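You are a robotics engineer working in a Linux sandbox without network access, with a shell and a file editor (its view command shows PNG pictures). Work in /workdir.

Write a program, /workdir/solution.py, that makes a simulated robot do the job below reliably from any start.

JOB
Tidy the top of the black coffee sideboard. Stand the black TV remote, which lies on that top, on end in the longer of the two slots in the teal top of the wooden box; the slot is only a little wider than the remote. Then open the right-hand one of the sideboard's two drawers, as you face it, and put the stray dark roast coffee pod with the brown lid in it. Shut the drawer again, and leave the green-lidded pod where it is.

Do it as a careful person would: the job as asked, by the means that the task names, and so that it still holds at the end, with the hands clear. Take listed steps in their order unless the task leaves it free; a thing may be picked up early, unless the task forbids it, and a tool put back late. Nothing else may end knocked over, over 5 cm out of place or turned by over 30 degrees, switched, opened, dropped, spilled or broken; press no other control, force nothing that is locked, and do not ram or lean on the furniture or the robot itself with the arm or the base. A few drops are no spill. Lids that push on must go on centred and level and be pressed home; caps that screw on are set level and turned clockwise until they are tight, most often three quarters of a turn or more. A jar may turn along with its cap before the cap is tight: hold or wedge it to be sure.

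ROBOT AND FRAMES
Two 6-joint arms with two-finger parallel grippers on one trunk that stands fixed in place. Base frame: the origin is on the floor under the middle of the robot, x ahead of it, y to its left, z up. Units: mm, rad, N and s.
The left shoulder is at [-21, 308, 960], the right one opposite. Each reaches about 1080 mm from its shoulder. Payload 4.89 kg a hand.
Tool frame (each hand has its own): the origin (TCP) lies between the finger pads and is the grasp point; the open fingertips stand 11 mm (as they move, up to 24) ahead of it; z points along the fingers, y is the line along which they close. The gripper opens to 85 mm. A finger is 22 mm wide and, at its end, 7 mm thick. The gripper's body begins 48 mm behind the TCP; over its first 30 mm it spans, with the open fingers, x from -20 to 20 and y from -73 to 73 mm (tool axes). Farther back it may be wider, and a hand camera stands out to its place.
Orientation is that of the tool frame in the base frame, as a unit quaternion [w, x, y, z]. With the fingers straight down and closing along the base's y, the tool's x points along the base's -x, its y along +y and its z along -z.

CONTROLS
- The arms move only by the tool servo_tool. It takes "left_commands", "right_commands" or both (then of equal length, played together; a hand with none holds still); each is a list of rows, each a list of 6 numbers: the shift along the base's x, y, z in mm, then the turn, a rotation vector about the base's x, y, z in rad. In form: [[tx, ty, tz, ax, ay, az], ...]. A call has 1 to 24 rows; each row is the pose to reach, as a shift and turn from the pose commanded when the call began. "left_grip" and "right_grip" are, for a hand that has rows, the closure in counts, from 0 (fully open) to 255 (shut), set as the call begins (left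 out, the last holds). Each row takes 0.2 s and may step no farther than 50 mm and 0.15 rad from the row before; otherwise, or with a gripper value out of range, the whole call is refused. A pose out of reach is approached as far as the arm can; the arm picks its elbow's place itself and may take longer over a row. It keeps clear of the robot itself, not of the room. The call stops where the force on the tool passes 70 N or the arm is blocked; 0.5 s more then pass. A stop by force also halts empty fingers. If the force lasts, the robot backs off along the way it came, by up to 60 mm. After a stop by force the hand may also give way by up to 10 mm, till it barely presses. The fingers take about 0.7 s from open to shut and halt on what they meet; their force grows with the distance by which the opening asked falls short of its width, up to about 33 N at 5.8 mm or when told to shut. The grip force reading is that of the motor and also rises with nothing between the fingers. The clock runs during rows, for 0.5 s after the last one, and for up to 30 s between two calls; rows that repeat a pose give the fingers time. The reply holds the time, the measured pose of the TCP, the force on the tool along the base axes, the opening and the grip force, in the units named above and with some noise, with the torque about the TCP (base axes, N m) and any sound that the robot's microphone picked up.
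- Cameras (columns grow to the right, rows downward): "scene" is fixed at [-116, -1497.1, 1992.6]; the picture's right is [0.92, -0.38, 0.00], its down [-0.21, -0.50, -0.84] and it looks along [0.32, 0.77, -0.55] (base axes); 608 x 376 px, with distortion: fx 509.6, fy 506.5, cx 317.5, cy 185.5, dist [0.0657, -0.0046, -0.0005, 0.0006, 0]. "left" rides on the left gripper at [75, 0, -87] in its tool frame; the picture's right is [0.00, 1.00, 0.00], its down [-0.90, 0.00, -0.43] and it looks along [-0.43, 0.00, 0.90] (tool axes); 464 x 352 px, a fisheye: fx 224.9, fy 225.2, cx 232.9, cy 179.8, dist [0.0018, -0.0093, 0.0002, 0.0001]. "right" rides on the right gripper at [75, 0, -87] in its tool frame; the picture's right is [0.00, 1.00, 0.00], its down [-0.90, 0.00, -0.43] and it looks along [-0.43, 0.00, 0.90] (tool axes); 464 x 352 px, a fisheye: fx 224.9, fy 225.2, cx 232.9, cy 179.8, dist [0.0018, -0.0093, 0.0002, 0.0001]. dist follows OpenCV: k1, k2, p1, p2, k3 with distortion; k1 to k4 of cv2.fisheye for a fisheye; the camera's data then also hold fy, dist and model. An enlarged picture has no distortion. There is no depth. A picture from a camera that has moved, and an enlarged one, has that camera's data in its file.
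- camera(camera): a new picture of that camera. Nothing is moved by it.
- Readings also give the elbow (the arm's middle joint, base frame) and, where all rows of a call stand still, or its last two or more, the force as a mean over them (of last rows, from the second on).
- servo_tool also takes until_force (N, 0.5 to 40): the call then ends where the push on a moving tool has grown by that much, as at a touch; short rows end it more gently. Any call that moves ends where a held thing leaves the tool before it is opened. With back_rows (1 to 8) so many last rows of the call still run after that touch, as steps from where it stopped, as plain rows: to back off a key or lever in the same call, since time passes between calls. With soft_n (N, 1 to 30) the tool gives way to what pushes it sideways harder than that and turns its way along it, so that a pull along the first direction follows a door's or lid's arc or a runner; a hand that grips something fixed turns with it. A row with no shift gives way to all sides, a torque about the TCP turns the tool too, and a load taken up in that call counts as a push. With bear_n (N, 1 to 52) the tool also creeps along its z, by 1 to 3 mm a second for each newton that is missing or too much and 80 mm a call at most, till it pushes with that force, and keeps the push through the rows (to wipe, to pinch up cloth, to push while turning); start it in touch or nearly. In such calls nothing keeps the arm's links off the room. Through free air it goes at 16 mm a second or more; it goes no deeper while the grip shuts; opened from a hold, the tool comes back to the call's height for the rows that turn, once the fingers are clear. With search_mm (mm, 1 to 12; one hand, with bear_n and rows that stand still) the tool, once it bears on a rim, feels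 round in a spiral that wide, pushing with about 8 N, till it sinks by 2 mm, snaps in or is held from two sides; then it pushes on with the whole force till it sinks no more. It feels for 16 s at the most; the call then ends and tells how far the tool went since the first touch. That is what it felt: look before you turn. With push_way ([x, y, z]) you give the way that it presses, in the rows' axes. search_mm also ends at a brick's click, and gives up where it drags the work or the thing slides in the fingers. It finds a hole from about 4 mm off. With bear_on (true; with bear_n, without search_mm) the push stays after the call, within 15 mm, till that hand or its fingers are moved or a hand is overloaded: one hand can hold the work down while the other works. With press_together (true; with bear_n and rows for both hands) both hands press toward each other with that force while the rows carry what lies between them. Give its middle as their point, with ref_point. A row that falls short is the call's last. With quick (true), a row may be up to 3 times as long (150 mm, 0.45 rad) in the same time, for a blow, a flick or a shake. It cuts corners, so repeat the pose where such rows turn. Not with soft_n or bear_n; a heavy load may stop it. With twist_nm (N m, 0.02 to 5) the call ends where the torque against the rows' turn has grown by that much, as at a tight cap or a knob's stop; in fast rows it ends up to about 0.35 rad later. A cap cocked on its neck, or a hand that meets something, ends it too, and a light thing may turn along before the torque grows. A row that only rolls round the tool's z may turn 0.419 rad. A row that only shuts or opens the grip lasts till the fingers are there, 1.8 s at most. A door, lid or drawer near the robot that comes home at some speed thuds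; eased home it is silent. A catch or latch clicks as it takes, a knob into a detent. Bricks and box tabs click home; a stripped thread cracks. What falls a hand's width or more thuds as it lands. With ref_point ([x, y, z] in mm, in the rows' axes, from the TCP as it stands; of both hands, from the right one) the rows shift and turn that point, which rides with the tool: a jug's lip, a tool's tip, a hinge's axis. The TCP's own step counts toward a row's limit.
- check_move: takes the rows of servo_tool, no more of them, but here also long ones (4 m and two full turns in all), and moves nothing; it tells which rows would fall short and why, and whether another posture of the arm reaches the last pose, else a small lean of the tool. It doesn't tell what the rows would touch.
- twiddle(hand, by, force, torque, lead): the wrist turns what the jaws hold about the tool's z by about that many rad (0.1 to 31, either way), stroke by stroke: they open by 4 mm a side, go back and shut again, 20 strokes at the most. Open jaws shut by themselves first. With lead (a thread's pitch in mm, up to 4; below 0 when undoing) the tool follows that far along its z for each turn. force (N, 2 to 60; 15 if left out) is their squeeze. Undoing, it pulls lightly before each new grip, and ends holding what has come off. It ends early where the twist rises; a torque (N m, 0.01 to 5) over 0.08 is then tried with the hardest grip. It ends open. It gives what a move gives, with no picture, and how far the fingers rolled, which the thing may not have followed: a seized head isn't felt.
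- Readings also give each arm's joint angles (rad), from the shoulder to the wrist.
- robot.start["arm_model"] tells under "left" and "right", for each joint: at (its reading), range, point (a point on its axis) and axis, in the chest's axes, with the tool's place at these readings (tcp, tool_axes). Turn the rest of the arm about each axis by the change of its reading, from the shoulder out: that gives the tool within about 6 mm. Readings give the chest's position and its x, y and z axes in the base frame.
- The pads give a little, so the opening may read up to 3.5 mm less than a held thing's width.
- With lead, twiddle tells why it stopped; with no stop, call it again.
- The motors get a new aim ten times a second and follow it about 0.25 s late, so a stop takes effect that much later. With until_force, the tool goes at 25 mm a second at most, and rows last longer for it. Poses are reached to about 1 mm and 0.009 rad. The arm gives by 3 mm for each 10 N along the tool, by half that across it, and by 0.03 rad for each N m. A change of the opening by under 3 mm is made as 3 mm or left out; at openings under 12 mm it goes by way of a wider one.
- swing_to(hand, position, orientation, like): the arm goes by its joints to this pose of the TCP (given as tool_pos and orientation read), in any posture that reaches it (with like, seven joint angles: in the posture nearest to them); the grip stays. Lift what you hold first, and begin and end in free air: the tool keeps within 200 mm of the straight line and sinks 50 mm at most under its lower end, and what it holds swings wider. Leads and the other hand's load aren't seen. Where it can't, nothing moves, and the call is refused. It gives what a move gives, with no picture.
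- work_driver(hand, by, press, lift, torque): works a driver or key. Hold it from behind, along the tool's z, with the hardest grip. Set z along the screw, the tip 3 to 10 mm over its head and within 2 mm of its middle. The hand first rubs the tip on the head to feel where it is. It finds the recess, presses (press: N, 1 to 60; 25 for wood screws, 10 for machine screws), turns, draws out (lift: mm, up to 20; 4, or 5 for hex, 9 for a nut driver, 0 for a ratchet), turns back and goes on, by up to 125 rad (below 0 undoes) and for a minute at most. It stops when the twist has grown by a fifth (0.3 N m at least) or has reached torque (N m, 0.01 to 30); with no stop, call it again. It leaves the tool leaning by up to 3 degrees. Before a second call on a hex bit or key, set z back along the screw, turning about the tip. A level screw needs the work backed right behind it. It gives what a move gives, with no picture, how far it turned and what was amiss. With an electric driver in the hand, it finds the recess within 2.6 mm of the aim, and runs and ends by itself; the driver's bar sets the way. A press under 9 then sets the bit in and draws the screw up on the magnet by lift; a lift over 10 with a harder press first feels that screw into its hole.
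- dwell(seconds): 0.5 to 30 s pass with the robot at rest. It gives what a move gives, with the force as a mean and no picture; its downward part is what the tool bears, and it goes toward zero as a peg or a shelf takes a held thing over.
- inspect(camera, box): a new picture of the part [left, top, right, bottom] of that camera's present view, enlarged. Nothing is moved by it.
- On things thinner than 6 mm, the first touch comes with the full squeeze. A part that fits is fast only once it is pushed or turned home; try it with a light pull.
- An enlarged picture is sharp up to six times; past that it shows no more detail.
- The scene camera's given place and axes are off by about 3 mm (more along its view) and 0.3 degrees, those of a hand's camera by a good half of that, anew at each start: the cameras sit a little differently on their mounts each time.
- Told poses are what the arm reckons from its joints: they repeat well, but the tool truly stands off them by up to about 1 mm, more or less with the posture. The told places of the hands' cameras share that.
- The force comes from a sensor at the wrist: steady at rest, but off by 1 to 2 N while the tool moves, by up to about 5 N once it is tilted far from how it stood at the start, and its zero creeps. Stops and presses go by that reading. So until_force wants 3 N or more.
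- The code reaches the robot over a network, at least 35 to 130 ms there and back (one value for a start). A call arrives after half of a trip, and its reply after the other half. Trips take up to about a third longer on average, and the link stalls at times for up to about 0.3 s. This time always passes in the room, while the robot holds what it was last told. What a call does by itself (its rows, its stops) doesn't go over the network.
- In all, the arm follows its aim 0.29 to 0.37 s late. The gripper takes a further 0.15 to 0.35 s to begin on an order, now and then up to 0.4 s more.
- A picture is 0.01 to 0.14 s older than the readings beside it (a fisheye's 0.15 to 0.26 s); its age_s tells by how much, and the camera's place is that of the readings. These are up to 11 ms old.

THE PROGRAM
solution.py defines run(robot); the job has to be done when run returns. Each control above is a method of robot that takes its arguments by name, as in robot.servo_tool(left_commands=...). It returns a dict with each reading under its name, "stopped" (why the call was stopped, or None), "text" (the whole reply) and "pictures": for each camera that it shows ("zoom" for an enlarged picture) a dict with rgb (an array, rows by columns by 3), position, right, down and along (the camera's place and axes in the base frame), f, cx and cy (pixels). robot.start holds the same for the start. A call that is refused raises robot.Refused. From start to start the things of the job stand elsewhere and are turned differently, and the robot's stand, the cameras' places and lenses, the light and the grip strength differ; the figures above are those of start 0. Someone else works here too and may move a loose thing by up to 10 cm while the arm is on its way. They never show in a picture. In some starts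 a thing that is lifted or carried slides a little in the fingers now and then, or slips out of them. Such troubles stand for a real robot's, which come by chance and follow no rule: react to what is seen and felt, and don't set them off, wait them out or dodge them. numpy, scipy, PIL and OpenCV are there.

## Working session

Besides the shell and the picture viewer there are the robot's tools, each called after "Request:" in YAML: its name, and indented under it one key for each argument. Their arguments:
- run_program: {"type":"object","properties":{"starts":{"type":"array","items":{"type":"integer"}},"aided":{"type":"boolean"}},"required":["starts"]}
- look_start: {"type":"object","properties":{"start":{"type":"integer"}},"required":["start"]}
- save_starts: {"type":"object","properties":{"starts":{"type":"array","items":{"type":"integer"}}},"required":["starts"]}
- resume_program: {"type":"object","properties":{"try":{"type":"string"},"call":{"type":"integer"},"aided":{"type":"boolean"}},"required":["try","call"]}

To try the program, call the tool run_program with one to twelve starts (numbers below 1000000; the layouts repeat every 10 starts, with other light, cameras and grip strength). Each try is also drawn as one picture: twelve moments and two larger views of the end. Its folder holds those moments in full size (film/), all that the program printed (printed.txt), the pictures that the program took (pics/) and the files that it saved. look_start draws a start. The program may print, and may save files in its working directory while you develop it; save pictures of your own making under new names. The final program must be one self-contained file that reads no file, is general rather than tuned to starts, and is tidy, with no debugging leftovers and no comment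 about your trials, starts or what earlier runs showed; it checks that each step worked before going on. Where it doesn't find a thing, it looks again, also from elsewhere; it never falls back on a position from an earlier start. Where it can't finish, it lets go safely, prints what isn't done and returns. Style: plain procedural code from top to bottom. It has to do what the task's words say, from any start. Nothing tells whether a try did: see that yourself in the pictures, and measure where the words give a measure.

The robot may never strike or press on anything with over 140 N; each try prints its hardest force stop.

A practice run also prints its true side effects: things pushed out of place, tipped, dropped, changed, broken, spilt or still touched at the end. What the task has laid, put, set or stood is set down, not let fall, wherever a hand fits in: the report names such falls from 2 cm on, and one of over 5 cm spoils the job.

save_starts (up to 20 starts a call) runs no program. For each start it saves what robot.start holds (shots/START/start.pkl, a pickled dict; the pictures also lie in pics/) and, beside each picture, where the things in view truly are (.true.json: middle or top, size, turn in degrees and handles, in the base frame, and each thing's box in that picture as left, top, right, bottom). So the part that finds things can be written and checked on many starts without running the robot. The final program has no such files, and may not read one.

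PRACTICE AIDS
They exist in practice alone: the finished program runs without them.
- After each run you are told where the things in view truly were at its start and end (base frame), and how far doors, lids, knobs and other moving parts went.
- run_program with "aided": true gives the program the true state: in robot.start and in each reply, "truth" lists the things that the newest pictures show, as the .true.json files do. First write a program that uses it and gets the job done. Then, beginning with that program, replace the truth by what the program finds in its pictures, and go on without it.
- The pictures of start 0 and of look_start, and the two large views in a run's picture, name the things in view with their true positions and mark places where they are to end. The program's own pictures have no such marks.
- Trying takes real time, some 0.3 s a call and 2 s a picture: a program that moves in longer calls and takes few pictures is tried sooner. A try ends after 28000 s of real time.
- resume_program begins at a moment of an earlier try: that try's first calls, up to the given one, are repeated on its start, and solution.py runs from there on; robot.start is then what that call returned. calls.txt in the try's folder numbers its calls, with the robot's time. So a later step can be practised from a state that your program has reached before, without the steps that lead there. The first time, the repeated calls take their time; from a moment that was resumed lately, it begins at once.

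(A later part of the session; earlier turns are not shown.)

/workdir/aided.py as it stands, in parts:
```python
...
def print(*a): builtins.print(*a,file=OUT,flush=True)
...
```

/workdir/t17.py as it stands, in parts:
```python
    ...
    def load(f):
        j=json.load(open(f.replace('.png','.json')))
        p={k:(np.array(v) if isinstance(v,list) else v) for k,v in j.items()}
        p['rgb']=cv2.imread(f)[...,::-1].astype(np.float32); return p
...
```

View /workdir/pics/end046.png

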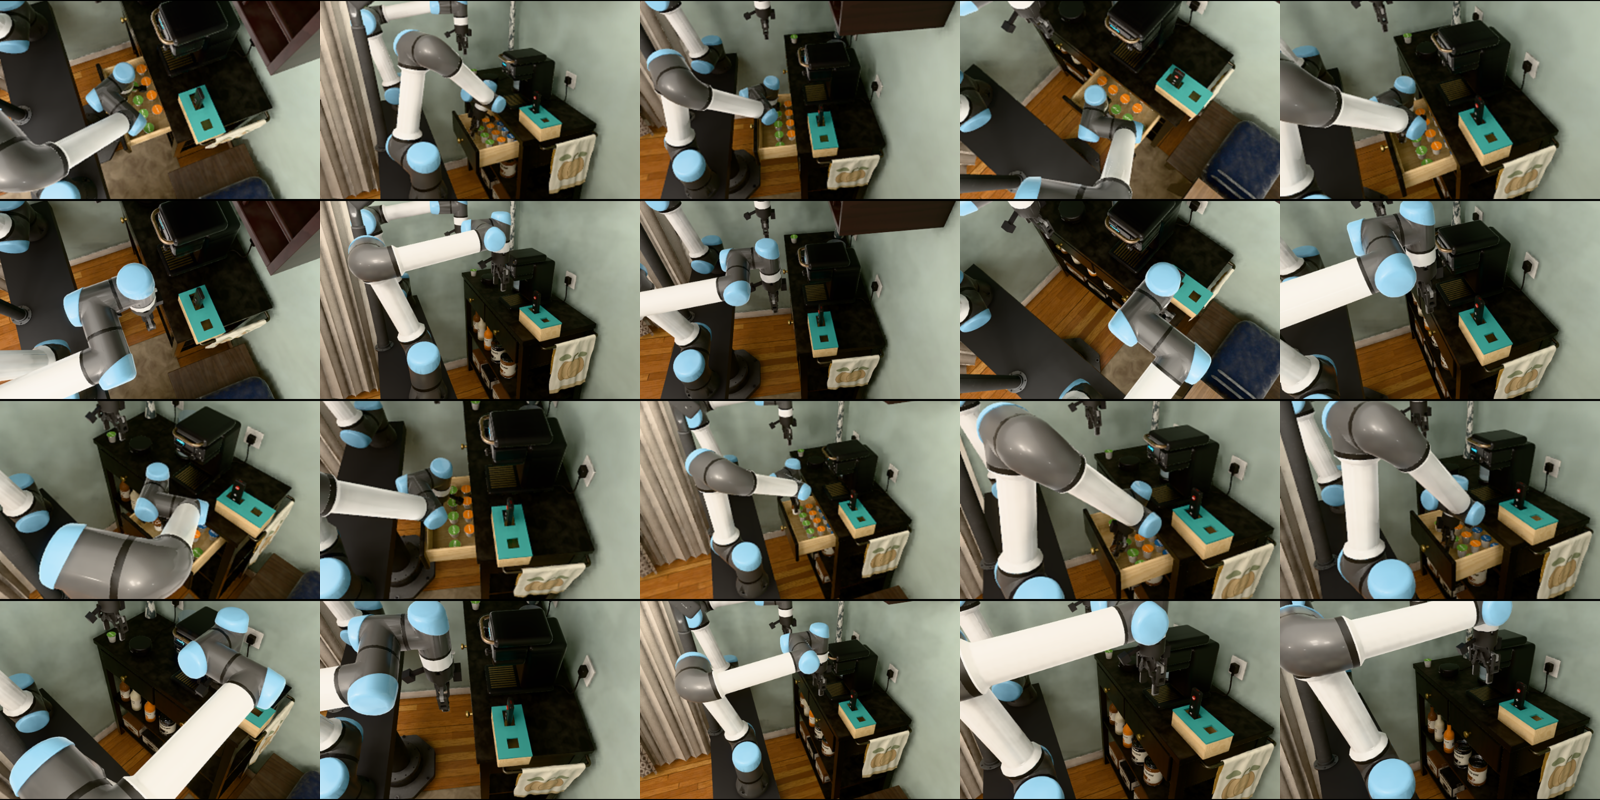

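Request:
run_program:
  starts: [84210,3371,590122,77043,918274,12865,406,653917,29998,145569]

```text
start 84210: the program ran to its end; ended at 295 s after 202 calls; force stops 0; side effects: none; picture: runs/047_start84210/film.png
truly, at the start (base frame, mm): tv remote middle [861.0, -319.0, 928.0], turned -23.0 degrees; long sorter hole top [630.0, -261.0, 926.0], turned 90.0 degrees; coffee pod drawer middle [645.0, -120.0, 802.0], slid to 0.0 (shut 0.0, open 288.0); dark roast coffee pod middle [534.0, -159.0, 941.0], turned -82.0 degrees; brew button middle [588.0, 15.0, 1114.0], slid to -0.0 (shut 0.0, open 2.0); cup size dial middle [575.0, -72.0, 1137.0], turned to 0.0 degrees (shut 0.0, open 100.0); brewer lid middle [683.0, -30.0, 1200.0], turned to -0.0 degrees (shut 0.0, open 80.0); pod coffee brewer middle [710.0, 32.0, 1050.0], turned -90.0 degrees; brewer water tank middle [765.0, 115.0, 1042.0], turned -90.0 degrees; shape sorter middle [630.0, -310.0, 958.0], turned 90.0 degrees; frother button middle [570.0, 310.0, 941.0], slid to -0.0 (shut 0.0, open 2.0); milk frother base middle [630.0, 310.0, 943.0], turned -90.0 degrees
truly, at the end (base frame, mm): tv remote middle [629.0, -263.0, 1012.0], turned -90.0 degrees; long sorter hole top [630.0, -261.0, 926.0], turned 90.0 degrees; coffee pod drawer middle [645.0, -120.0, 802.0], slid to -0.0 (shut 0.0, open 288.0); dark roast coffee pod middle [573.0, -90.0, 792.0], turned -101.0 degrees; remote power button middle [620.0, -263.0, 1067.0], slid to -0.0 (shut 0.0, open 2.0); volume up button middle [620.0, -263.0, 1027.0], slid to -0.0 (shut 0.0, open 2.0); cup size dial middle [575.0, -72.0, 1137.0], turned to 0.0 degrees (shut 0.0, open 100.0); brew button middle [588.0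, 15.0, 1114.0], slid to -0.0 (shut 0.0, open 2.0); volume down button middle [620.0, -263.0, 997.0], slid to -0.0 (shut 0.0, open 2.0); shape sorter middle [630.0, -310.0, 958.0], turned 90.0 degrees; frother button middle [570.0, 310.0, 941.0], slid to -0.0 (shut 0.0, open 2.0); brewer lid middle [683.0, -30.0, 1200.0], turned to -0.0 degrees (shut 0.0, open 80.0); milk frother base middle [630.0, 310.0, 943.0], turned -90.0 degrees; brewer water tank middle [765.0, 115.0, 1042.0], turned -90.0 degrees; decaf coffee pod middle [570.0, 470.0, 941.0], turned -90.0 degrees; pod coffee brewer middle [710.0, 32.0, 1050.0], turned -90.0 degrees
truly, parts that move: coffee pod drawer slides from 0 (shut) to 288 (open) mm: 0 at the start, 0 to 207.7 on the way, -0 at the end; brew button slides from 0 (shut) to 2 (open) mm: -0 at the start, -0 to -0 on the way, -0 at the end; cup size dial turns from 0 (shut) to 100 (open) degrees: 0 at the start, 0 to 0 on the way, 0 at the end; brewer lid turns from 0 (shut) to 80 (open) degrees: -0 at the start, -0 to -0 on the way, -0 at the end; frother button slides from 0 (shut) to 2 (open) mm: -0 at the start, -0 to -0 on the way, -0 at the end; volume down button slides from 0 (shut) to 2 (open) mm: -0 at the start, -0 to -0 on the way, -0 at the end; volume up button slides from 0 (shut) to 2 (open) mm: -0 at the start, -0 to -0 on the way, -0 at the end; remote power button slides from 0 (shut) to 2 (open) mm: -0 at the start, -0 to 0.2 on the way, -0 at the end

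start 3371: the program ran to its end; ended at 171 s after 105 calls; force stops 0; side effects: none; picture: runs/047_start3371/film.png
truly, at the start (base frame, mm): tv remote middle [820.0, -315.0, 928.0], turned -132.0 degrees; coffee pod drawer middle [645.0, -120.0, 802.0], slid to 0.0 (shut 0.0, open 288.0); dark roast coffee pod middle [550.0, -157.0, 941.0], turned 59.0 degrees; brew button middle [588.0, 15.0, 1114.0], slid to -0.0 (shut 0.0, open 2.0); cup size dial middle [575.0, -72.0, 1137.0], turned to 0.0 degrees (shut 0.0, open 100.0); shape sorter middle [630.0, -310.0, 958.0], turned 90.0 degrees; brewer lid middle [683.0, -30.0, 1200.0], turned to -0.0 degrees (shut 0.0, open 80.0); pod coffee brewer middle [710.0, 32.0, 1050.0], turned -90.0 degrees; brewer water tank middle [765.0, 115.0, 1042.0], turned -90.0 degrees; frother button middle [570.0, 310.0, 941.0], slid to -0.0 (shut 0.0, open 2.0); volume down button middle [809.0, -305.0, 938.0], slid to -0.0 (shut 0.0, open 2.0)
truly, at the end (base frame, mm): tv remote middle [627.0, -262.0, 1012.0], turned -90.0 degrees; coffee pod drawer middle [645.0, -120.0, 802.0], slid to -0.0 (shut 0.0, open 288.0); dark roast coffee pod middle [572.0, -88.0, 792.0], turned 129.0 degrees; remote power button middle [618.0, -262.0, 1067.0], slid to -0.0 (shut 0.0, open 2.0); volume up button middle [618.0, -262.0, 1027.0], slid to -0.0 (shut 0.0, open 2.0); cup size dial middle [575.0, -72.0, 1137.0], turned to 0.0 degrees (shut 0.0, open 100.0); volume down button middle [618.0, -262.0, 997.0], slid to -0.0 (shut 0.0, open 2.0); brew button middle [588.0, 15.0, 1114.0], slid to -0.0 (shut 0.0, open 2.0); shape sorter middle [630.0, -310.0, 958.0], turned 90.0 degrees; frother button middle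 [570.0, 310.0, 941.0], slid to -0.0 (shut 0.0, open 2.0); brewer lid middle [683.0, -30.0, 1200.0], turned to -0.0 degrees (shut 0.0, open 80.0); milk frother base middle [630.0, 310.0, 943.0], turned -90.0 degrees; brewer water tank middle [765.0, 115.0, 1042.0], turned -90.0 degrees; decaf coffee pod middle [570.0, 470.0, 941.0], turned -90.0 degrees; pod coffee brewer middle [710.0, 32.0, 1050.0], turned -90.0 degrees
truly, parts that move: coffee pod drawer slides from 0 (shut) to 288 (open) mm: 0 at the start, 0 to 206.4 on the way, -0 at the end; brew button slides from 0 (shut) to 2 (open) mm: -0 at the start, -0 to -0 on the way, -0 at the end; cup size dial turns from 0 (shut) to 100 (open) degrees: 0 at the start, 0 to 0 on the way, 0 at the end; brewer lid turns from 0 (shut) to 80 (open) degrees: -0 at the start, -0 to -0 on the way, -0 at the end; frother button slides from 0 (shut) to 2 (open) mm: -0 at the start, -0 to -0 on the way, -0 at the end; volume down button slides from 0 (shut) to 2 (open) mm: -0 at the start, -0 to -0 on the way, -0 at the end; volume up button slides from 0 (shut) to 2 (open) mm: -0 at the start, -0 to -0 on the way, -0 at the end; remote power button slides from 0 (shut) to 2 (open) mm: -0 at the start, -0 to -0 on the way, -0 at the end

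start 590122: the program ran to its end; ended at 251 s after 172 calls; force stops 0; side effects: none; picture: runs/047_start590122/film.png
truly, at the start (base frame, mm): tv remote middle [848.0, -202.0, 928.0], turned 109.0 degrees; coffee pod drawer middle [645.0, -120.0, 802.0], slid to 0.0 (shut 0.0, open 288.0); dark roast coffee pod middle [547.0, -162.0, 941.0], turned 154.0 degrees; brew button middle [588.0, 15.0, 1114.0], slid to -0.0 (shut 0.0, open 2.0); cup size dial middle [575.0, -72.0, 1137.0], turned to 0.0 degrees (shut 0.0, open 100.0); brewer lid middle [683.0, -30.0, 1200.0], turned to -0.0 degrees (shut 0.0, open 80.0); pod coffee brewer middle [710.0, 32.0, 1050.0], turned -90.0 degrees; shape sorter middle [630.0, -310.0, 958.0], turned 90.0 degrees; brewer water tank middle [765.0, 115.0, 1042.0], turned -90.0 degrees; frother button middle [570.0, 310.0, 941.0], slid to -0.0 (shut 0.0, open 2.0); milk frother base middle [630.0, 310.0, 943.0], turned -90.0 degrees
truly, at the end (base frame, mm): tv remote middle [629.0, -262.0, 1012.0], turned -90.0 degrees; coffee pod drawer middle [645.0, -120.0, 802.0], slid to -0.0 (shut 0.0, open 288.0); dark roast coffee pod middle [569.0, -87.0, 792.0], turned -130.0 degrees; remote power button middle [620.0, -262.0, 1067.0], slid to -0.0 (shut 0.0, open 2.0); volume up button middle [620.0, -262.0, 1027.0], slid to -0.0 (shut 0.0, open 2.0); cup size dial middle [575.0, -72.0, 1137.0], turned to 0.0 degrees (shut 0.0, open 100.0); brew button middle [588.0, 15.0, 1114.0], slid to -0.0 (shut 0.0, open 2.0); volume down button middle [620.0, -262.0, 997.0], slid to -0.0 (shut 0.0, open 2.0); shape sorter middle [630.0, -310.0, 958.0], turned 90.0 degrees; frother button middle [570.0, 310.0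, 941.0], slid to -0.0 (shut 0.0, open 2.0); brewer lid middle [683.0, -30.0, 1200.0], turned to -0.0 degrees (shut 0.0, open 80.0); milk frother base middle [630.0, 310.0, 943.0], turned -90.0 degrees; brewer water tank middle [765.0, 115.0, 1042.0], turned -90.0 degrees; decaf coffee pod middle [570.0, 470.0, 941.0], turned -90.0 degrees; pod coffee brewer middle [710.0, 32.0, 1050.0], turned -90.0 degrees
truly, parts that move: coffee pod drawer slides from 0 (shut) to 288 (open) mm: 0 at the start, 0 to 207.2 on the way, -0 at the end; brew button slides from 0 (shut) to 2 (open) mm: -0 at the start, -0 to -0 on the way, -0 at the end; cup size dial turns from 0 (shut) to 100 (open) degrees: 0 at the start, 0 to 0 on the way, 0 at the end; brewer lid turns from 0 (shut) to 80 (open) degrees: -0 at the start, -0 to -0 on the way, -0 at the end; frother button slides from 0 (shut) to 2 (open) mm: -0 at the start, -0 to -0 on the way, -0 at the end; remote power button slides from 0 (shut) to 2 (open) mm: -0 at the start, -0 to -0 on the way, -0 at the end; volume up button slides from 0 (shut) to 2 (open) mm: -0 at the start, -0 to -0 on the way, -0 at the end; volume down button slides from 0 (shut) to 2 (open) mm: -0 at the start, -0 to -0 on the way, -0 at the end

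start 77043: the program ran to its end; ended at 207 s after 135 calls; force stops 0; side effects: none; picture: runs/047_start77043/film.png
truly, at the start (base frame, mm): tv remote middle [831.0, -317.0, 928.0], turned -176.0 degrees; coffee pod drawer middle [645.0, -120.0, 802.0], slid to 0.0 (shut 0.0, open 288.0); dark roast coffee pod middle [550.0, -200.0, 941.0], turned -90.0 degrees; brew button middle [588.0, 15.0, 1114.0], slid to -0.0 (shut 0.0, open 2.0); cup size dial middle [575.0, -72.0, 1137.0], turned to 0.0 degrees (shut 0.0, open 100.0); brewer lid middle [683.0, -30.0, 1200.0], turned to -0.0 degrees (shut 0.0, open 80.0); shape sorter middle [630.0, -310.0, 958.0], turned 90.0 degrees; pod coffee brewer middle [710.0, 32.0, 1050.0], turned -90.0 degrees; frother button middle [570.0, 310.0, 941.0], slid to -0.0 (shut 0.0, open 2.0); brewer water tank middle [765.0, 115.0, 1042.0], turned -90.0 degrees
truly, at the end (base frame, mm): tv remote middle [632.0, -263.0, 1012.0], turned -90.0 degrees; coffee pod drawer middle [645.0, -120.0, 802.0], slid to -0.0 (shut 0.0, open 288.0); dark roast coffee pod middle [573.0, -87.0, 792.0], turned -31.0 degrees; remote power button middle [623.0, -263.0, 1067.0], slid to -0.0 (shut 0.0, open 2.0); volume up button middle [623.0, -263.0, 1027.0], slid to -0.0 (shut 0.0, open 2.0); cup size dial middle [575.0, -72.0, 1137.0], turned to 0.0 degrees (shut 0.0, open 100.0); brew button middle [588.0, 15.0, 1114.0], slid to -0.0 (shut 0.0, open 2.0); volume down button middle [623.0, -263.0, 997.0], slid to -0.0 (shut 0.0, open 2.0); shape sorter middle [630.0, -310.0, 958.0], turned 90.0 degrees; frother button middle [570.0, 310.0, 941.0], slid to -0.0 (shut 0.0, open 2.0); brewer lid middle [683.0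, -30.0, 1200.0], turned to -0.0 degrees (shut 0.0, open 80.0); milk frother base middle [630.0, 310.0, 943.0], turned -90.0 degrees; brewer water tank middle [765.0, 115.0, 1042.0], turned -90.0 degrees; decaf coffee pod middle [570.0, 470.0, 941.0], turned -90.0 degrees; pod coffee brewer middle [710.0, 32.0, 1050.0], turned -90.0 degrees
truly, parts that move: coffee pod drawer slides from 0 (shut) to 288 (open) mm: 0 at the start, 0 to 205.5 on the way, -0 at the end; brew button slides from 0 (shut) to 2 (open) mm: -0 at the start, -0 to -0 on the way, -0 at the end; cup size dial turns from 0 (shut) to 100 (open) degrees: 0 at the start, 0 to 0 on the way, 0 at the end; brewer lid turns from 0 (shut) to 80 (open) degrees: -0 at the start, -0 to -0 on the way, -0 at the end; frother button slides from 0 (shut) to 2 (open) mm: -0 at the start, -0 to -0 on the way, -0 at the end; volume down button slides from 0 (shut) to 2 (open) mm: -0 at the start, -0 to 0.2 on the way, -0 at the end; volume up button slides from 0 (shut) to 2 (open) mm: -0 at the start, -0 to -0 on the way, -0 at the end; remote power button slides from 0 (shut) to 2 (open) mm: -0 at the start, -0 to -0 on the way, -0 at the end

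start 918274: the program ran to its end; ended at 208 s after 135 calls; force stops 0; side effects: none; picture: runs/047_start918274/film.png
truly, at the start (base frame, mm): tv remote middle [804.0, -231.0, 928.0], turned 133.0 degrees; long sorter hole top [630.0, -261.0, 926.0], turned 90.0 degrees; coffee pod drawer middle [645.0, -120.0, 802.0], slid to 0.0 (shut 0.0, open 288.0); dark roast coffee pod middle [565.0, -161.0, 941.0], turned 59.0 degrees; brew button middle [588.0, 15.0, 1114.0], slid to -0.0 (shut 0.0, open 2.0); cup size dial middle [575.0, -72.0, 1137.0], turned to 0.0 degrees (shut 0.0, open 100.0); brewer lid middle [683.0, -30.0, 1200.0], turned to -0.0 degrees (shut 0.0, open 80.0); shape sorter middle [630.0, -310.0, 958.0], turned 90.0 degrees; pod coffee brewer middle [710.0, 32.0, 1050.0], turned -90.0 degrees; brewer water tank middle [765.0, 115.0, 1042.0], turned -90.0 degrees; frother button middle [570.0, 310.0, 941.0], slid to -0.0 (shut 0.0, open 2.0); milk frother base middle [630.0, 310.0, 943.0], turned -90.0 degrees
truly, at the end (base frame, mm): tv remote middle [628.0, -262.0, 1012.0], turned -90.0 degrees; long sorter hole top [630.0, -261.0, 926.0], turned 90.0 degrees; coffee pod drawer middle [645.0, -120.0, 802.0], slid to -0.0 (shut 0.0, open 288.0); dark roast coffee pod middle [577.0, -89.0, 792.0], turned 137.0 degrees; remote power button middle [619.0, -262.0, 1067.0], slid to -0.0 (shut 0.0, open 2.0); volume up button middle [619.0, -262.0, 1027.0], slid to -0.0 (shut 0.0, open 2.0); cup size dial middle [575.0, -72.0, 1137.0], turned to 0.0 degrees (shut 0.0, open 100.0); volume down button middle [619.0, -262.0, 997.0], slid to -0.0 (shut 0.0, open 2.0); brew button middle [588.0, 15.0, 1114.0], slid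 to -0.0 (shut 0.0, open 2.0); shape sorter middle [630.0, -310.0, 958.0], turned 90.0 degrees; frother button middle [570.0, 310.0, 941.0], slid to -0.0 (shut 0.0, open 2.0); brewer lid middle [683.0, -30.0, 1200.0], turned to -0.0 degrees (shut 0.0, open 80.0); milk frother base middle [630.0, 310.0, 943.0], turned -90.0 degrees; brewer water tank middle [765.0, 115.0, 1042.0], turned -90.0 degrees; decaf coffee pod middle [570.0, 470.0, 941.0], turned -90.0 degrees; pod coffee brewer middle [710.0, 32.0, 1050.0], turned -90.0 degrees
truly, parts that move: coffee pod drawer slides from 0 (shut) to 288 (open) mm: 0 at the start, 0 to 207.2 on the way, -0 at the end; brew button slides from 0 (shut) to 2 (open) mm: -0 at the start, -0 to -0 on the way, -0 at the end; cup size dial turns from 0 (shut) to 100 (open) degrees: 0 at the start, 0 to 0 on the way, 0 at the end; brewer lid turns from 0 (shut) to 80 (open) degrees: -0 at the start, -0 to -0 on the way, -0 at the end; frother button slides from 0 (shut) to 2 (open) mm: -0 at the start, -0 to -0 on the way, -0 at the end; remote power button slides from 0 (shut) to 2 (open) mm: -0 at the start, -0 to -0 on the way, -0 at the end; volume up button slides from 0 (shut) to 2 (open) mm: -0 at the start, -0 to -0 on the way, -0 at the end; volume down button slides from 0 (shut) to 2 (open) mm: -0 at the start, -0 to -0 on the way, -0 at the end

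start 12865: the program ran to its end; ended at 173 s after 106 calls; force stops 0; side effects: none; picture: runs/047_start12865/film.png
truly, at the start (base frame, mm): tv remote middle [799.0, -231.0, 928.0], turned 54.0 degrees; coffee pod drawer middle [645.0, -120.0, 802.0], slid to 0.0 (shut 0.0, open 288.0); dark roast coffee pod middle [550.0, -200.0, 941.0], turned -90.0 degrees; brew button middle [588.0, 15.0, 1114.0], slid to -0.0 (shut 0.0, open 2.0); cup size dial middle [575.0, -72.0, 1137.0], turned to 0.0 degrees (shut 0.0, open 100.0); brewer lid middle [683.0, -30.0, 1200.0], turned to -0.0 degrees (shut 0.0, open 80.0); shape sorter middle [630.0, -310.0, 958.0], turned 90.0 degrees; pod coffee brewer middle [710.0, 32.0, 1050.0], turned -90.0 degrees; brewer water tank middle [765.0, 115.0, 1042.0], turned -90.0 degrees; frother button middle [570.0, 310.0, 941.0], slid to -0.0 (shut 0.0, open 2.0)
truly, at the end (base frame, mm): tv remote middle [626.0, -261.0, 1012.0], turned -91.0 degrees; coffee pod drawer middle [645.0, -120.0, 802.0], slid to -0.0 (shut 0.0, open 288.0); dark roast coffee pod middle [574.0, -87.0, 792.0], turned -79.0 degrees; remote power button middle [617.0, -261.0, 1067.0], slid to -0.0 (shut 0.0, open 2.0); volume up button middle [617.0, -261.0, 1027.0], slid to -0.0 (shut 0.0, open 2.0); cup size dial middle [575.0, -72.0, 1137.0], turned to 0.0 degrees (shut 0.0, open 100.0); volume down button middle [617.0, -261.0, 997.0], slid to -0.0 (shut 0.0, open 2.0); brew button middle [588.0, 15.0, 1114.0], slid to -0.0 (shut 0.0, open 2.0); shape sorter middle [630.0, -310.0, 958.0], turned 90.0 degrees; frother button middle [570.0, 310.0, 941.0], slid to -0.0 (shut 0.0, open 2.0); brewer lid middle [683.0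, -30.0, 1200.0], turned to -0.0 degrees (shut 0.0, open 80.0); milk frother base middle [630.0, 310.0, 943.0], turned -90.0 degrees; brewer water tank middle [765.0, 115.0, 1042.0], turned -90.0 degrees; decaf coffee pod middle [570.0, 470.0, 941.0], turned -90.0 degrees; pod coffee brewer middle [710.0, 32.0, 1050.0], turned -90.0 degrees
truly, parts that move: coffee pod drawer slides from 0 (shut) to 288 (open) mm: 0 at the start, 0 to 207.7 on the way, -0 at the end; brew button slides from 0 (shut) to 2 (open) mm: -0 at the start, -0 to -0 on the way, -0 at the end; cup size dial turns from 0 (shut) to 100 (open) degrees: 0 at the start, 0 to 0 on the way, 0 at the end; brewer lid turns from 0 (shut) to 80 (open) degrees: -0 at the start, -0 to -0 on the way, -0 at the end; frother button slides from 0 (shut) to 2 (open) mm: -0 at the start, -0 to -0 on the way, -0 at the end; remote power button slides from 0 (shut) to 2 (open) mm: -0 at the start, -0 to -0 on the way, -0 at the end; volume up button slides from 0 (shut) to 2 (open) mm: -0 at the start, -0 to -0 on the way, -0 at the end; volume down button slides from 0 (shut) to 2 (open) mm: -0 at the start, -0 to -0 on the way, -0 at the end

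start 406: the program ran to its end; ended at 176 s after 105 calls; force stops 0; side effects: none; picture: runs/047_start406/film.png
truly, at the start (base frame, mm): tv remote middle [823.0, -243.0, 928.0], turned -70.0 degrees; coffee pod drawer middle [645.0, -120.0, 802.0], slid to 0.0 (shut 0.0, open 288.0); dark roast coffee pod middle [572.0, -165.0, 941.0], turned -117.0 degrees; brew button middle [588.0, 15.0, 1114.0], slid to -0.0 (shut 0.0, open 2.0); cup size dial middle [575.0, -72.0, 1137.0], turned to 0.0 degrees (shut 0.0, open 100.0); shape sorter middle [630.0, -310.0, 958.0], turned 90.0 degrees; brewer lid middle [683.0, -30.0, 1200.0], turned to -0.0 degrees (shut 0.0, open 80.0); pod coffee brewer middle [710.0, 32.0, 1050.0], turned -90.0 degrees; brewer water tank middle [765.0, 115.0, 1042.0], turned -90.0 degrees; frother button middle [570.0, 310.0, 941.0], slid to -0.0 (shut 0.0, open 2.0)
truly, at the end (base frame, mm): tv remote middle [630.0, -262.0, 1012.0], turned -89.0 degrees; coffee pod drawer middle [645.0, -120.0, 802.0], slid to -0.0 (shut 0.0, open 288.0); dark roast coffee pod middle [575.0, -154.0, 792.0], turned -42.0 degrees; remote power button middle [621.0, -262.0, 1067.0], slid to -0.0 (shut 0.0, open 2.0); volume up button middle [621.0, -262.0, 1027.0], slid to -0.0 (shut 0.0, open 2.0); cup size dial middle [575.0, -72.0, 1137.0], turned to 0.0 degrees (shut 0.0, open 100.0); brew button middle [588.0, 15.0, 1114.0], slid to -0.0 (shut 0.0, open 2.0); volume down button middle [621.0, -262.0, 997.0], slid to -0.0 (shut 0.0, open 2.0); shape sorter middle [630.0, -310.0, 958.0], turned 90.0 degrees; frother button middle [570.0, 310.0, 941.0], slid to -0.0 (shut 0.0, open 2.0); brewer lid middle [683.0,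 -30.0, 1200.0], turned to -0.0 degrees (shut 0.0, open 80.0); milk frother base middle [630.0, 310.0, 943.0], turned -90.0 degrees; brewer water tank middle [765.0, 115.0, 1042.0], turned -90.0 degrees; decaf coffee pod middle [570.0, 470.0, 941.0], turned -90.0 degrees; pod coffee brewer middle [710.0, 32.0, 1050.0], turned -90.0 degrees
truly, parts that move: coffee pod drawer slides from 0 (shut) to 288 (open) mm: 0 at the start, 0 to 206.4 on the way, -0 at the end; brew button slides from 0 (shut) to 2 (open) mm: -0 at the start, -0 to -0 on the way, -0 at the end; cup size dial turns from 0 (shut) to 100 (open) degrees: 0 at the start, 0 to 0 on the way, 0 at the end; brewer lid turns from 0 (shut) to 80 (open) degrees: -0 at the start, -0 to -0 on the way, -0 at the end; frother button slides from 0 (shut) to 2 (open) mm: -0 at the start, -0 to -0 on the way, -0 at the end; volume down button slides from 0 (shut) to 2 (open) mm: -0 at the start, -0 to -0 on the way, -0 at the end; volume up button slides from 0 (shut) to 2 (open) mm: -0 at the start, -0 to -0 on the way, -0 at the end; remote power button slides from 0 (shut) to 2 (open) mm: -0 at the start, -0 to -0 on the way, -0 at the end

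start 653917: the program ran to its end; ended at 170 s after 105 calls; force stops 0; side effects: none; picture: runs/047_start653917/film.png
truly, at the start (base frame, mm): tv remote middle [808.0, -303.0, 928.0], turned 27.0 degrees; coffee pod drawer middle [645.0, -120.0, 802.0], slid to 0.0 (shut 0.0, open 288.0); dark roast coffee pod middle [526.0, -173.0, 941.0], turned -89.0 degrees; brew button middle [588.0, 15.0, 1114.0], slid to -0.0 (shut 0.0, open 2.0); cup size dial middle [575.0, -72.0, 1137.0], turned to 0.0 degrees (shut 0.0, open 100.0); brewer lid middle [683.0, -30.0, 1200.0], turned to -0.0 degrees (shut 0.0, open 80.0); pod coffee brewer middle [710.0, 32.0, 1050.0], turned -90.0 degrees; brewer water tank middle [765.0, 115.0, 1042.0], turned -90.0 degrees; shape sorter middle [630.0, -310.0, 958.0], turned 90.0 degrees; frother button middle [570.0, 310.0, 941.0], slid to -0.0 (shut 0.0, open 2.0); milk frother base middle [630.0, 310.0, 943.0], turned -90.0 degrees; volume down button middle [815.0, -316.0, 938.0], slid to -0.0 (shut 0.0, open 2.0); volume up button middle [801.0, -290.0, 938.0], slid to -0.0 (shut 0.0, open 2.0); remote power button middle [783.0, -254.0, 938.0], slid to -0.0 (shut 0.0, open 2.0)
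truly, at the end (base frame, mm): tv remote middle [628.0, -263.0, 1012.0], turned -90.0 degrees; coffee pod drawer middle [645.0, -120.0, 802.0], slid to -0.0 (shut 0.0, open 288.0); dark roast coffee pod middle [578.0, -88.0, 792.0], turned -100.0 degrees; remote power button middle [619.0, -263.0, 1067.0], slid to -0.0 (shut 0.0, open 2.0); volume up button middle [619.0, -263.0, 1027.0], slid to -0.0 (shut 0.0, open 2.0); cup size dial middle [575.0, -72.0, 1137.0], turned to 0.0 degrees (shut 0.0, open 100.0); volume down button middle [619.0, -263.0, 997.0], slid to -0.0 (shut 0.0, open 2.0); brew button middle [588.0, 15.0, 1114.0], slid to -0.0 (shut 0.0, open 2.0); shape sorter middle [630.0, -310.0, 958.0], turned 90.0 degrees; frother button middle [570.0, 310.0, 941.0], slid to -0.0 (shut 0.0, open 2.0); brewer lid middle [683.0, -30.0, 1200.0], turned to -0.0 degrees (shut 0.0, open 80.0); milk frother base middle [630.0, 310.0, 943.0], turned -90.0 degrees; brewer water tank middle [765.0, 115.0, 1042.0], turned -90.0 degrees; decaf coffee pod middle [570.0, 470.0, 941.0], turned -90.0 degrees; pod coffee brewer middle [710.0, 32.0, 1050.0], turned -90.0 degrees
truly, parts that move: coffee pod drawer slides from 0 (shut) to 288 (open) mm: 0 at the start, 0 to 207.1 on the way, -0 at the end; brew button slides from 0 (shut) to 2 (open) mm: -0 at the start, -0 to -0 on the way, -0 at the end; cup size dial turns from 0 (shut) to 100 (open) degrees: 0 at the start, 0 to 0 on the way, 0 at the end; brewer lid turns from 0 (shut) to 80 (open) degrees: -0 at the start, -0 to -0 on the way, -0 at the end; frother button slides from 0 (shut) to 2 (open) mm: -0 at the start, -0 to -0 on the way, -0 at the end; volume down button slides from 0 (shut) to 2 (open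) mm: -0 at the start, -0 to -0 on the way, -0 at the end; volume up button slides from 0 (shut) to 2 (open) mm: -0 at the start, -0 to -0 on the way, -0 at the end; remote power button slides from 0 (shut) to 2 (open) mm: -0 at the start, -0 to -0 on the way, -0 at the end

start 29998: the program ran to its end; ended at 248 s after 166 calls; force stops 0; side effects: none; picture: runs/047_start29998/film.png
truly, at the start (base frame, mm): tv remote middle [845.0, -256.0, 928.0], turned 60.0 degrees; coffee pod drawer middle [645.0, -120.0, 802.0], slid to 0.0 (shut 0.0, open 288.0); dark roast coffee pod middle [579.0, -150.0, 941.0], turned 95.0 degrees; shape sorter middle [630.0, -310.0, 958.0], turned 90.0 degrees; brew button middle [588.0, 15.0, 1114.0], slid to -0.0 (shut 0.0, open 2.0); cup size dial middle [575.0, -72.0, 1137.0], turned to 0.0 degrees (shut 0.0, open 100.0); brewer lid middle [683.0, -30.0, 1200.0], turned to -0.0 degrees (shut 0.0, open 80.0); remote power button middle [797.0, -228.0, 938.0], slid to -0.0 (shut 0.0, open 2.0); pod coffee brewer middle [710.0, 32.0, 1050.0], turned -90.0 degrees; frother button middle [570.0, 310.0, 941.0], slid to -0.0 (shut 0.0, open 2.0); pumpkin dish towel middle [771.0, -417.0, 755.0], its own corners [[661.0, -419.0, 578.0], [883.0, -422.0, 585.0], [880.0, -402.0, 697.0], [656.0, -412.0, 704.0]], 6% lying open; brewer water tank middle [765.0, 115.0, 1042.0], turned -90.0 degrees; milk frother base middle [630.0, 310.0, 943.0], turned -90.0 degrees
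truly, at the end (base frame, mm): tv remote middle [628.0, -263.0, 1012.0], turned -90.0 degrees; coffee pod drawer middle [645.0, -120.0, 802.0], slid to -0.0 (shut 0.0, open 288.0); dark roast coffee pod middle [572.0, -87.0, 792.0], turned -171.0 degrees; remote power button middle [619.0, -263.0, 1067.0], slid to -0.0 (shut 0.0, open 2.0); volume up button middle [619.0, -263.0, 1027.0], slid to -0.0 (shut 0.0, open 2.0); cup size dial middle [575.0, -72.0, 1137.0], turned to 0.0 degrees (shut 0.0, open 100.0); volume down button middle [619.0, -263.0, 997.0], slid to -0.0 (shut 0.0, open 2.0); brew button middle [588.0, 15.0, 1114.0], slid to -0.0 (shut 0.0, open 2.0); shape sorter middle [630.0, -310.0, 958.0], turned 90.0 degrees; frother button middle [570.0, 310.0, 941.0], slid to -0.0 (shut 0.0, open 2.0); brewer lid middle [683.0, -30.0, 1200.0], turned to -0.0 degrees (shut 0.0, open 80.0); milk frother base middle [630.0, 310.0, 943.0], turned -90.0 degrees; brewer water tank middle [765.0, 115.0, 1042.0], turned -90.0 degrees; decaf coffee pod middle [570.0, 470.0, 941.0], turned -90.0 degrees; pod coffee brewer middle [710.0, 32.0, 1050.0], turned -90.0 degrees
truly, parts that move: coffee pod drawer slides from 0 (shut) to 288 (open) mm: 0 at the start, 0 to 210.6 on the way, -0 at the end; brew button slides from 0 (shut) to 2 (open) mm: -0 at the start, -0 to -0 on the way, -0 at the end; cup size dial turns from 0 (shut) to 100 (open) degrees: 0 at the start, 0 to 0 on the way, 0 at the end; brewer lid turns from 0 (shut) to 80 (open) degrees: -0 at the start, -0 to -0 on the way, -0 at the end; remote power button slides from 0 (shut) to 2 (open) mm: -0 at the start, -0 to 0.1 on the way, -0 at the end; frother button slides from 0 (shut) to 2 (open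) mm: -0 at the start, -0 to -0 on the way, -0 at the end; volume up button slides from 0 (shut) to 2 (open) mm: -0 at the start, -0 to -0 on the way, -0 at the end; volume down button slides from 0 (shut) to 2 (open) mm: -0 at the start, -0 to -0 on the way, -0 at the end

start 145569: the program ran to its end; ended at 170 s after 105 calls; force stops 0; side effects: none; picture: runs/047_start145569/film.png
truly, at the start (base frame, mm): tv remote middle [824.0, -239.0, 928.0], turned -12.0 degrees; coffee pod drawer middle [645.0, -120.0, 802.0], slid to 0.0 (shut 0.0, open 288.0); dark roast coffee pod middle [535.0, -159.0, 941.0], turned 43.0 degrees; brew button middle [588.0, 15.0, 1114.0], slid to -0.0 (shut 0.0, open 2.0); cup size dial middle [575.0, -72.0, 1137.0], turned to 0.0 degrees (shut 0.0, open 100.0); brewer lid middle [683.0, -30.0, 1200.0], turned to -0.0 degrees (shut 0.0, open 80.0); shape sorter middle [630.0, -310.0, 958.0], turned 90.0 degrees; pod coffee brewer middle [710.0, 32.0, 1050.0], turned -90.0 degrees; frother button middle [570.0, 310.0, 941.0], slid to -0.0 (shut 0.0, open 2.0); brewer water tank middle [765.0, 115.0, 1042.0], turned -90.0 degrees
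truly, at the end (base frame, mm): tv remote middle [632.0, -261.0, 1012.0], turned -89.0 degrees; coffee pod drawer middle [645.0, -120.0, 802.0], slid to -0.0 (shut 0.0, open 288.0); dark roast coffee pod middle [571.0, -86.0, 792.0], turned 98.0 degrees; remote power button middle [623.0, -261.0, 1067.0], slid to -0.0 (shut 0.0, open 2.0); volume up button middle [623.0, -261.0, 1027.0], slid to -0.0 (shut 0.0, open 2.0); cup size dial middle [575.0, -72.0, 1137.0], turned to 0.0 degrees (shut 0.0, open 100.0); brew button middle [588.0, 15.0, 1114.0], slid to -0.0 (shut 0.0, open 2.0); volume down button middle [623.0, -261.0, 997.0], slid to -0.0 (shut 0.0, open 2.0); shape sorter middle [630.0, -310.0, 958.0], turned 90.0 degrees; frother button middle [570.0, 310.0, 941.0], slid to -0.0 (shut 0.0, open 2.0); brewer lid middle [683.0, -30.0, 1200.0], turned to -0.0 degrees (shut 0.0, open 80.0); milk frother base middle [630.0, 310.0, 943.0], turned -90.0 degrees; brewer water tank middle [765.0, 115.0, 1042.0], turned -90.0 degrees; decaf coffee pod middle [570.0, 470.0, 941.0], turned -90.0 degrees; pod coffee brewer middle [710.0, 32.0, 1050.0], turned -90.0 degrees
truly, parts that move: coffee pod drawer slides from 0 (shut) to 288 (open) mm: 0 at the start, 0 to 205.8 on the way, -0 at the end; brew button slides from 0 (shut) to 2 (open) mm: -0 at the start, -0 to -0 on the way, -0 at the end; cup size dial turns from 0 (shut) to 100 (open) degrees: 0 at the start, 0 to 0 on the way, 0 at the end; brewer lid turns from 0 (shut) to 80 (open) degrees: -0 at the start, -0 to -0 on the way, -0 at the end; frother button slides from 0 (shut) to 2 (open) mm: -0 at the start, -0 to -0 on the way, -0 at the end; volume down button slides from 0 (shut) to 2 (open)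 mm: -0 at the start, -0 to -0 on the way, -0 at the end; volume up button slides from 0 (shut) to 2 (open) mm: -0 at the start, -0 to -0 on the way, -0 at the end; remote power button slides from 0 (shut) to 2 (open) mm: -0 at the start, -0 to -0 on the way, -0 at the end
```

```bash
cd /workdir && cat runs/047_start*/printed.txt; python3 - <<'EOF'
import json,glob,numpy as np
from PIL import Image, ImageDraw
rows=[]
for s in (84210,590122,77043,918274,29998):
    fs=sorted(glob.glob(f'/workdir/runs/047_start{s}/pics/*right.json'))
    P=[np.array(json.load(open(f))['position']) for f in fs]
    print(s, ' '.join(f"{i}:{int(p[0])},{int(p[1])},{int(p[2])}" for i,p in enumerate(P) if i>5 and p[0]>500))
    # the second look of each three-sided look at the slot
    idx=[i for i,p in enumerate(P) if abs(p[0]-645)<12 and abs(p[1]+332)<12 and p[2]>1255]
    rows.append((s,[fs[i][:-5]+'.png' for i in idx]))
W=Image.new('RGB',(5*300,5*228))
for r,(s,fs) in enumerate(rows):
    for c,f in enumerate(fs[:5]):
        im=Image.open(f).convert('RGB').point(lambda v: int(255*(v/255)**0.6)).resize((300,228)); ImageDraw.Draw(im).text((4,4),f'{s} {f[-13:-10]}',fill='yellow')
        W.paste(im,(c*300,r*228))
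W.save('/workdir/pics/slips047.png')
EOF
```

```text
84210 6:624,-312,1223 7:704,-264,1218 8:876,-285,1120 9:875,-283,1060 10:875,-286,1030 11:756,-264,1049 12:539,-313,1274 13:643,-335,1272 14:604,-203,1273 15:625,-314,1223 16:704,-264,1218 17:863,-288,1121 18:859,-280,1061 19:858,-280,1032 20:539,-314,1272 21:642,-335,1273 22:604,-204,1273 23:623,-315,1223 24:704,-264,1218 25:836,-284,1121 26:838,-280,1059 27:838,-280,1032 28:539,-314,1273 29:644,-337,1273 30:602,-204,1273 31:625,-313,1223 32:703,-264,1219 33:837,-283,1121 34:838,-279,1061 35:838,-279,1031 36:750,-264,1052 37:526,-264,1073 38:539,-313,1274 39:644,-335,1273 40:603,-204,1274
590122 6:623,-309,1224 7:702,-261,1219 8:874,-188,1116 9:868,-195,1137 10:866,-195,1079 11:869,-193,1047 12:538,-311,1274 13:642,-332,1273 14:602,-200,1274 15:621,-311,1223 16:702,-259,1219 17:749,-259,1122 18:749,-257,1061 19:749,-257,1033 20:749,-261,1051 21:536,-310,1274 22:643,-332,1273 23:602,-200,1274 24:623,-311,1224 25:703,-261,1219 26:760,-259,1133 27:758,-260,1064 28:757,-259,1032 29:749,-261,1050 30:525,-260,1073 31:536,-310,1274 32:643,-331,1274 33:602,-202,1273 38:545,-260,1111 39:543,-265,1051
77043 6:624,-309,1224 7:703,-262,1219 8:828,-276,1118 9:826,-277,1063 10:826,-277,1030 11:537,-311,1273 12:643,-333,1275 13:603,-202,1275 14:623,-311,1224 15:703,-262,1219 16:813,-265,1120 17:811,-266,1062 18:811,-266,1031 19:750,-262,1051 20:520,-262,1081 21:538,-311,1274 22:643,-333,1274 23:603,-202,1275 28:511,-136,1143 29:510,-135,1083
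918274 6:624,-310,1224 7:706,-261,1219 8:834,-205,1119 9:832,-204,1060 10:833,-203,1029 11:541,-312,1275 12:645,-332,1274 13:605,-201,1275 14:626,-311,1224 15:706,-262,1220 16:765,-234,1121 17:764,-233,1059 18:763,-233,1030 19:753,-261,1050 20:528,-262,1070 21:540,-312,1273 22:646,-332,1272 23:606,-200,1273 28:549,-259,1111 29:550,-257,1051
29998 6:622,-310,1223 7:703,-262,1218 8:878,-278,1120 9:878,-275,1062 10:880,-276,1030 11:537,-311,1273 12:641,-333,1273 13:603,-201,1273 14:623,-312,1224 15:702,-263,1218 16:865,-277,1121 17:867,-277,1061 18:867,-276,1030 19:538,-312,1273 20:641,-333,1273 21:602,-203,1274 22:623,-311,1223 23:703,-262,1219 24:756,-286,1124 25:755,-286,1061 26:754,-287,1030 27:748,-263,1049 28:525,-261,1074 29:536,-310,1274 30:643,-334,1274 31:603,-201,1274 36:544,-245,1110 37:544,-245,1051
```

View /workdir/pics/slips047.png

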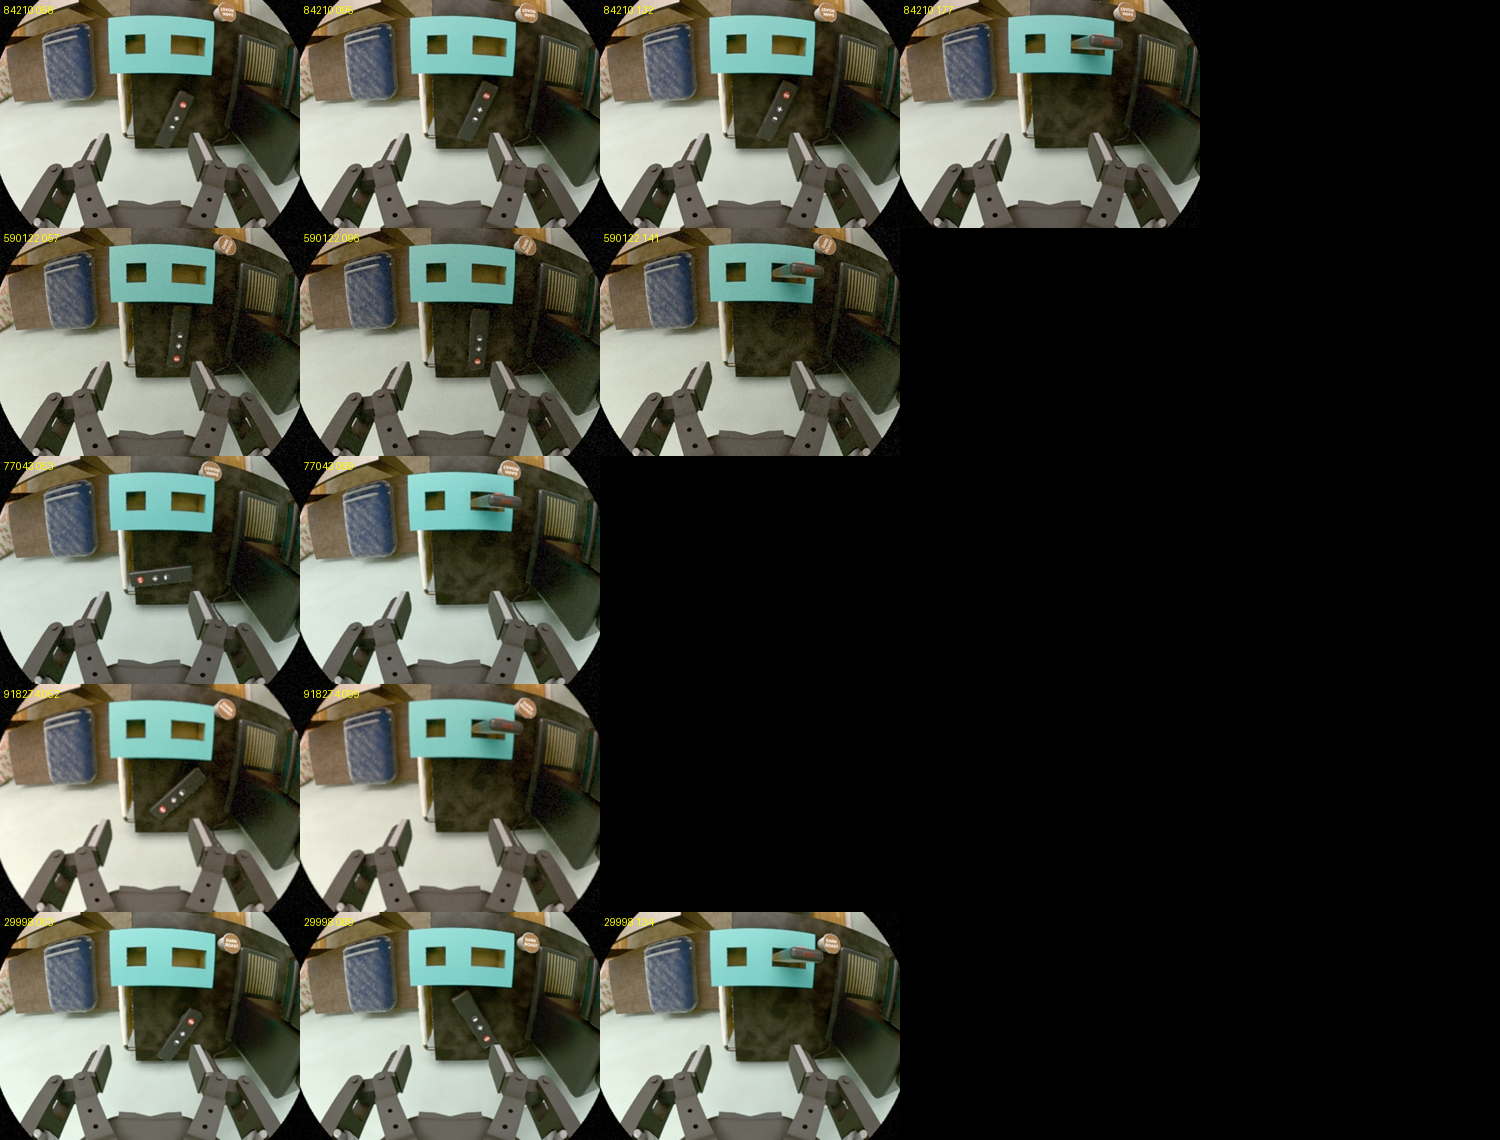

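```bash
cd /workdir && for s in 84210 590122 77043 918274 29998 3371; do echo -n "$s "; awk '{printf "%s", substr($4,1,1)}' runs/047_start$s/calls.txt; echo; done; cmp solution.py runs/047_start3371/solution.py && cmp solution.py runs/046_start60/solution.py && echo same-file; grep -nE "open\(|pickle|truth|_say|trial|practice" solution.py; grep -n "print(" solution.py; awk 'length>120' solution.py | wc -l
```

```text
84210 ssdcsdcssdcsdcsdcsdcsdcssdcsdcssdcssdcsdsssdcsdcsdcsdcsdcssdcsdcssdcsdssssdcsdcsdcsdcsdcssdcsdcssdcsdssssdcsdcsdcsdcsdcssdcsdcssdcssdcsdcsssssssdcsdcsdcssdcsssssssdcsdcsdcssdcsdcsssssssssdcssdcssssssdcs
590122 ssdcsdcssdcsdcsdcsdcsdcssdcsdcsdcssdcssdsssdcsdcsdcsdcsdcssdcsdcssdcsdcsdsssdcsdcsdcsdcsdcssdcsdcssdcsdcsdcsssssssdcsdcsdcssdcsssssssdcsdcsdcssdcsdcsssssssssdcssdcssssssdcs
77043 ssdcsdcssdcsdcsdcsdcsdcssdcsdcssdcsdsssdcsdcsdcsdcsdcssdcsdcssdcsdcsdcsssssssdcsdcsdcssdcsssssssdcsdcsdcssdcsdcsssssssssdcssdcssssssdcs
918274 ssdcsdcssdcsdcsdcsdcsdcssdcsdcssdcsdsssdcsdcsdcsdcsdcssdcsdcssdcsdcsdcsssssssdcsdcsdcssdcsssssssdcsdcsdcssdcsdcsssssssssdcssdcssssssdcs
29998 ssdcsdcssdcsdcsdcsdcsdcssdcsdcssdcsdssssdcsdcsdcsdcsdcssdcsdcssdcsdsssdcsdcsdcsdcsdcssdcsdcssdcsdcsdcsssssssdcsdcsdcssdcsssssssdcsdcsdcssdcsdcsssssssssdcssdcssssssdcs
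3371 ssdcsdcssdcsdcsdcsdcsdcssdcsdcssdcsdcsdcsssssssdcsdcsdcssdcsssssssdcsdcsdcssdcsdcsssssssssdcssdcssssssdcs
same-file
1202:            print(f'Stopped: {trouble}. Not done:', '; '.join(task for _, _, task in steps[number:]))
1205:        print('Not done: shut the drawer')
1207:        print('Not done: take the hand clear')
0
```

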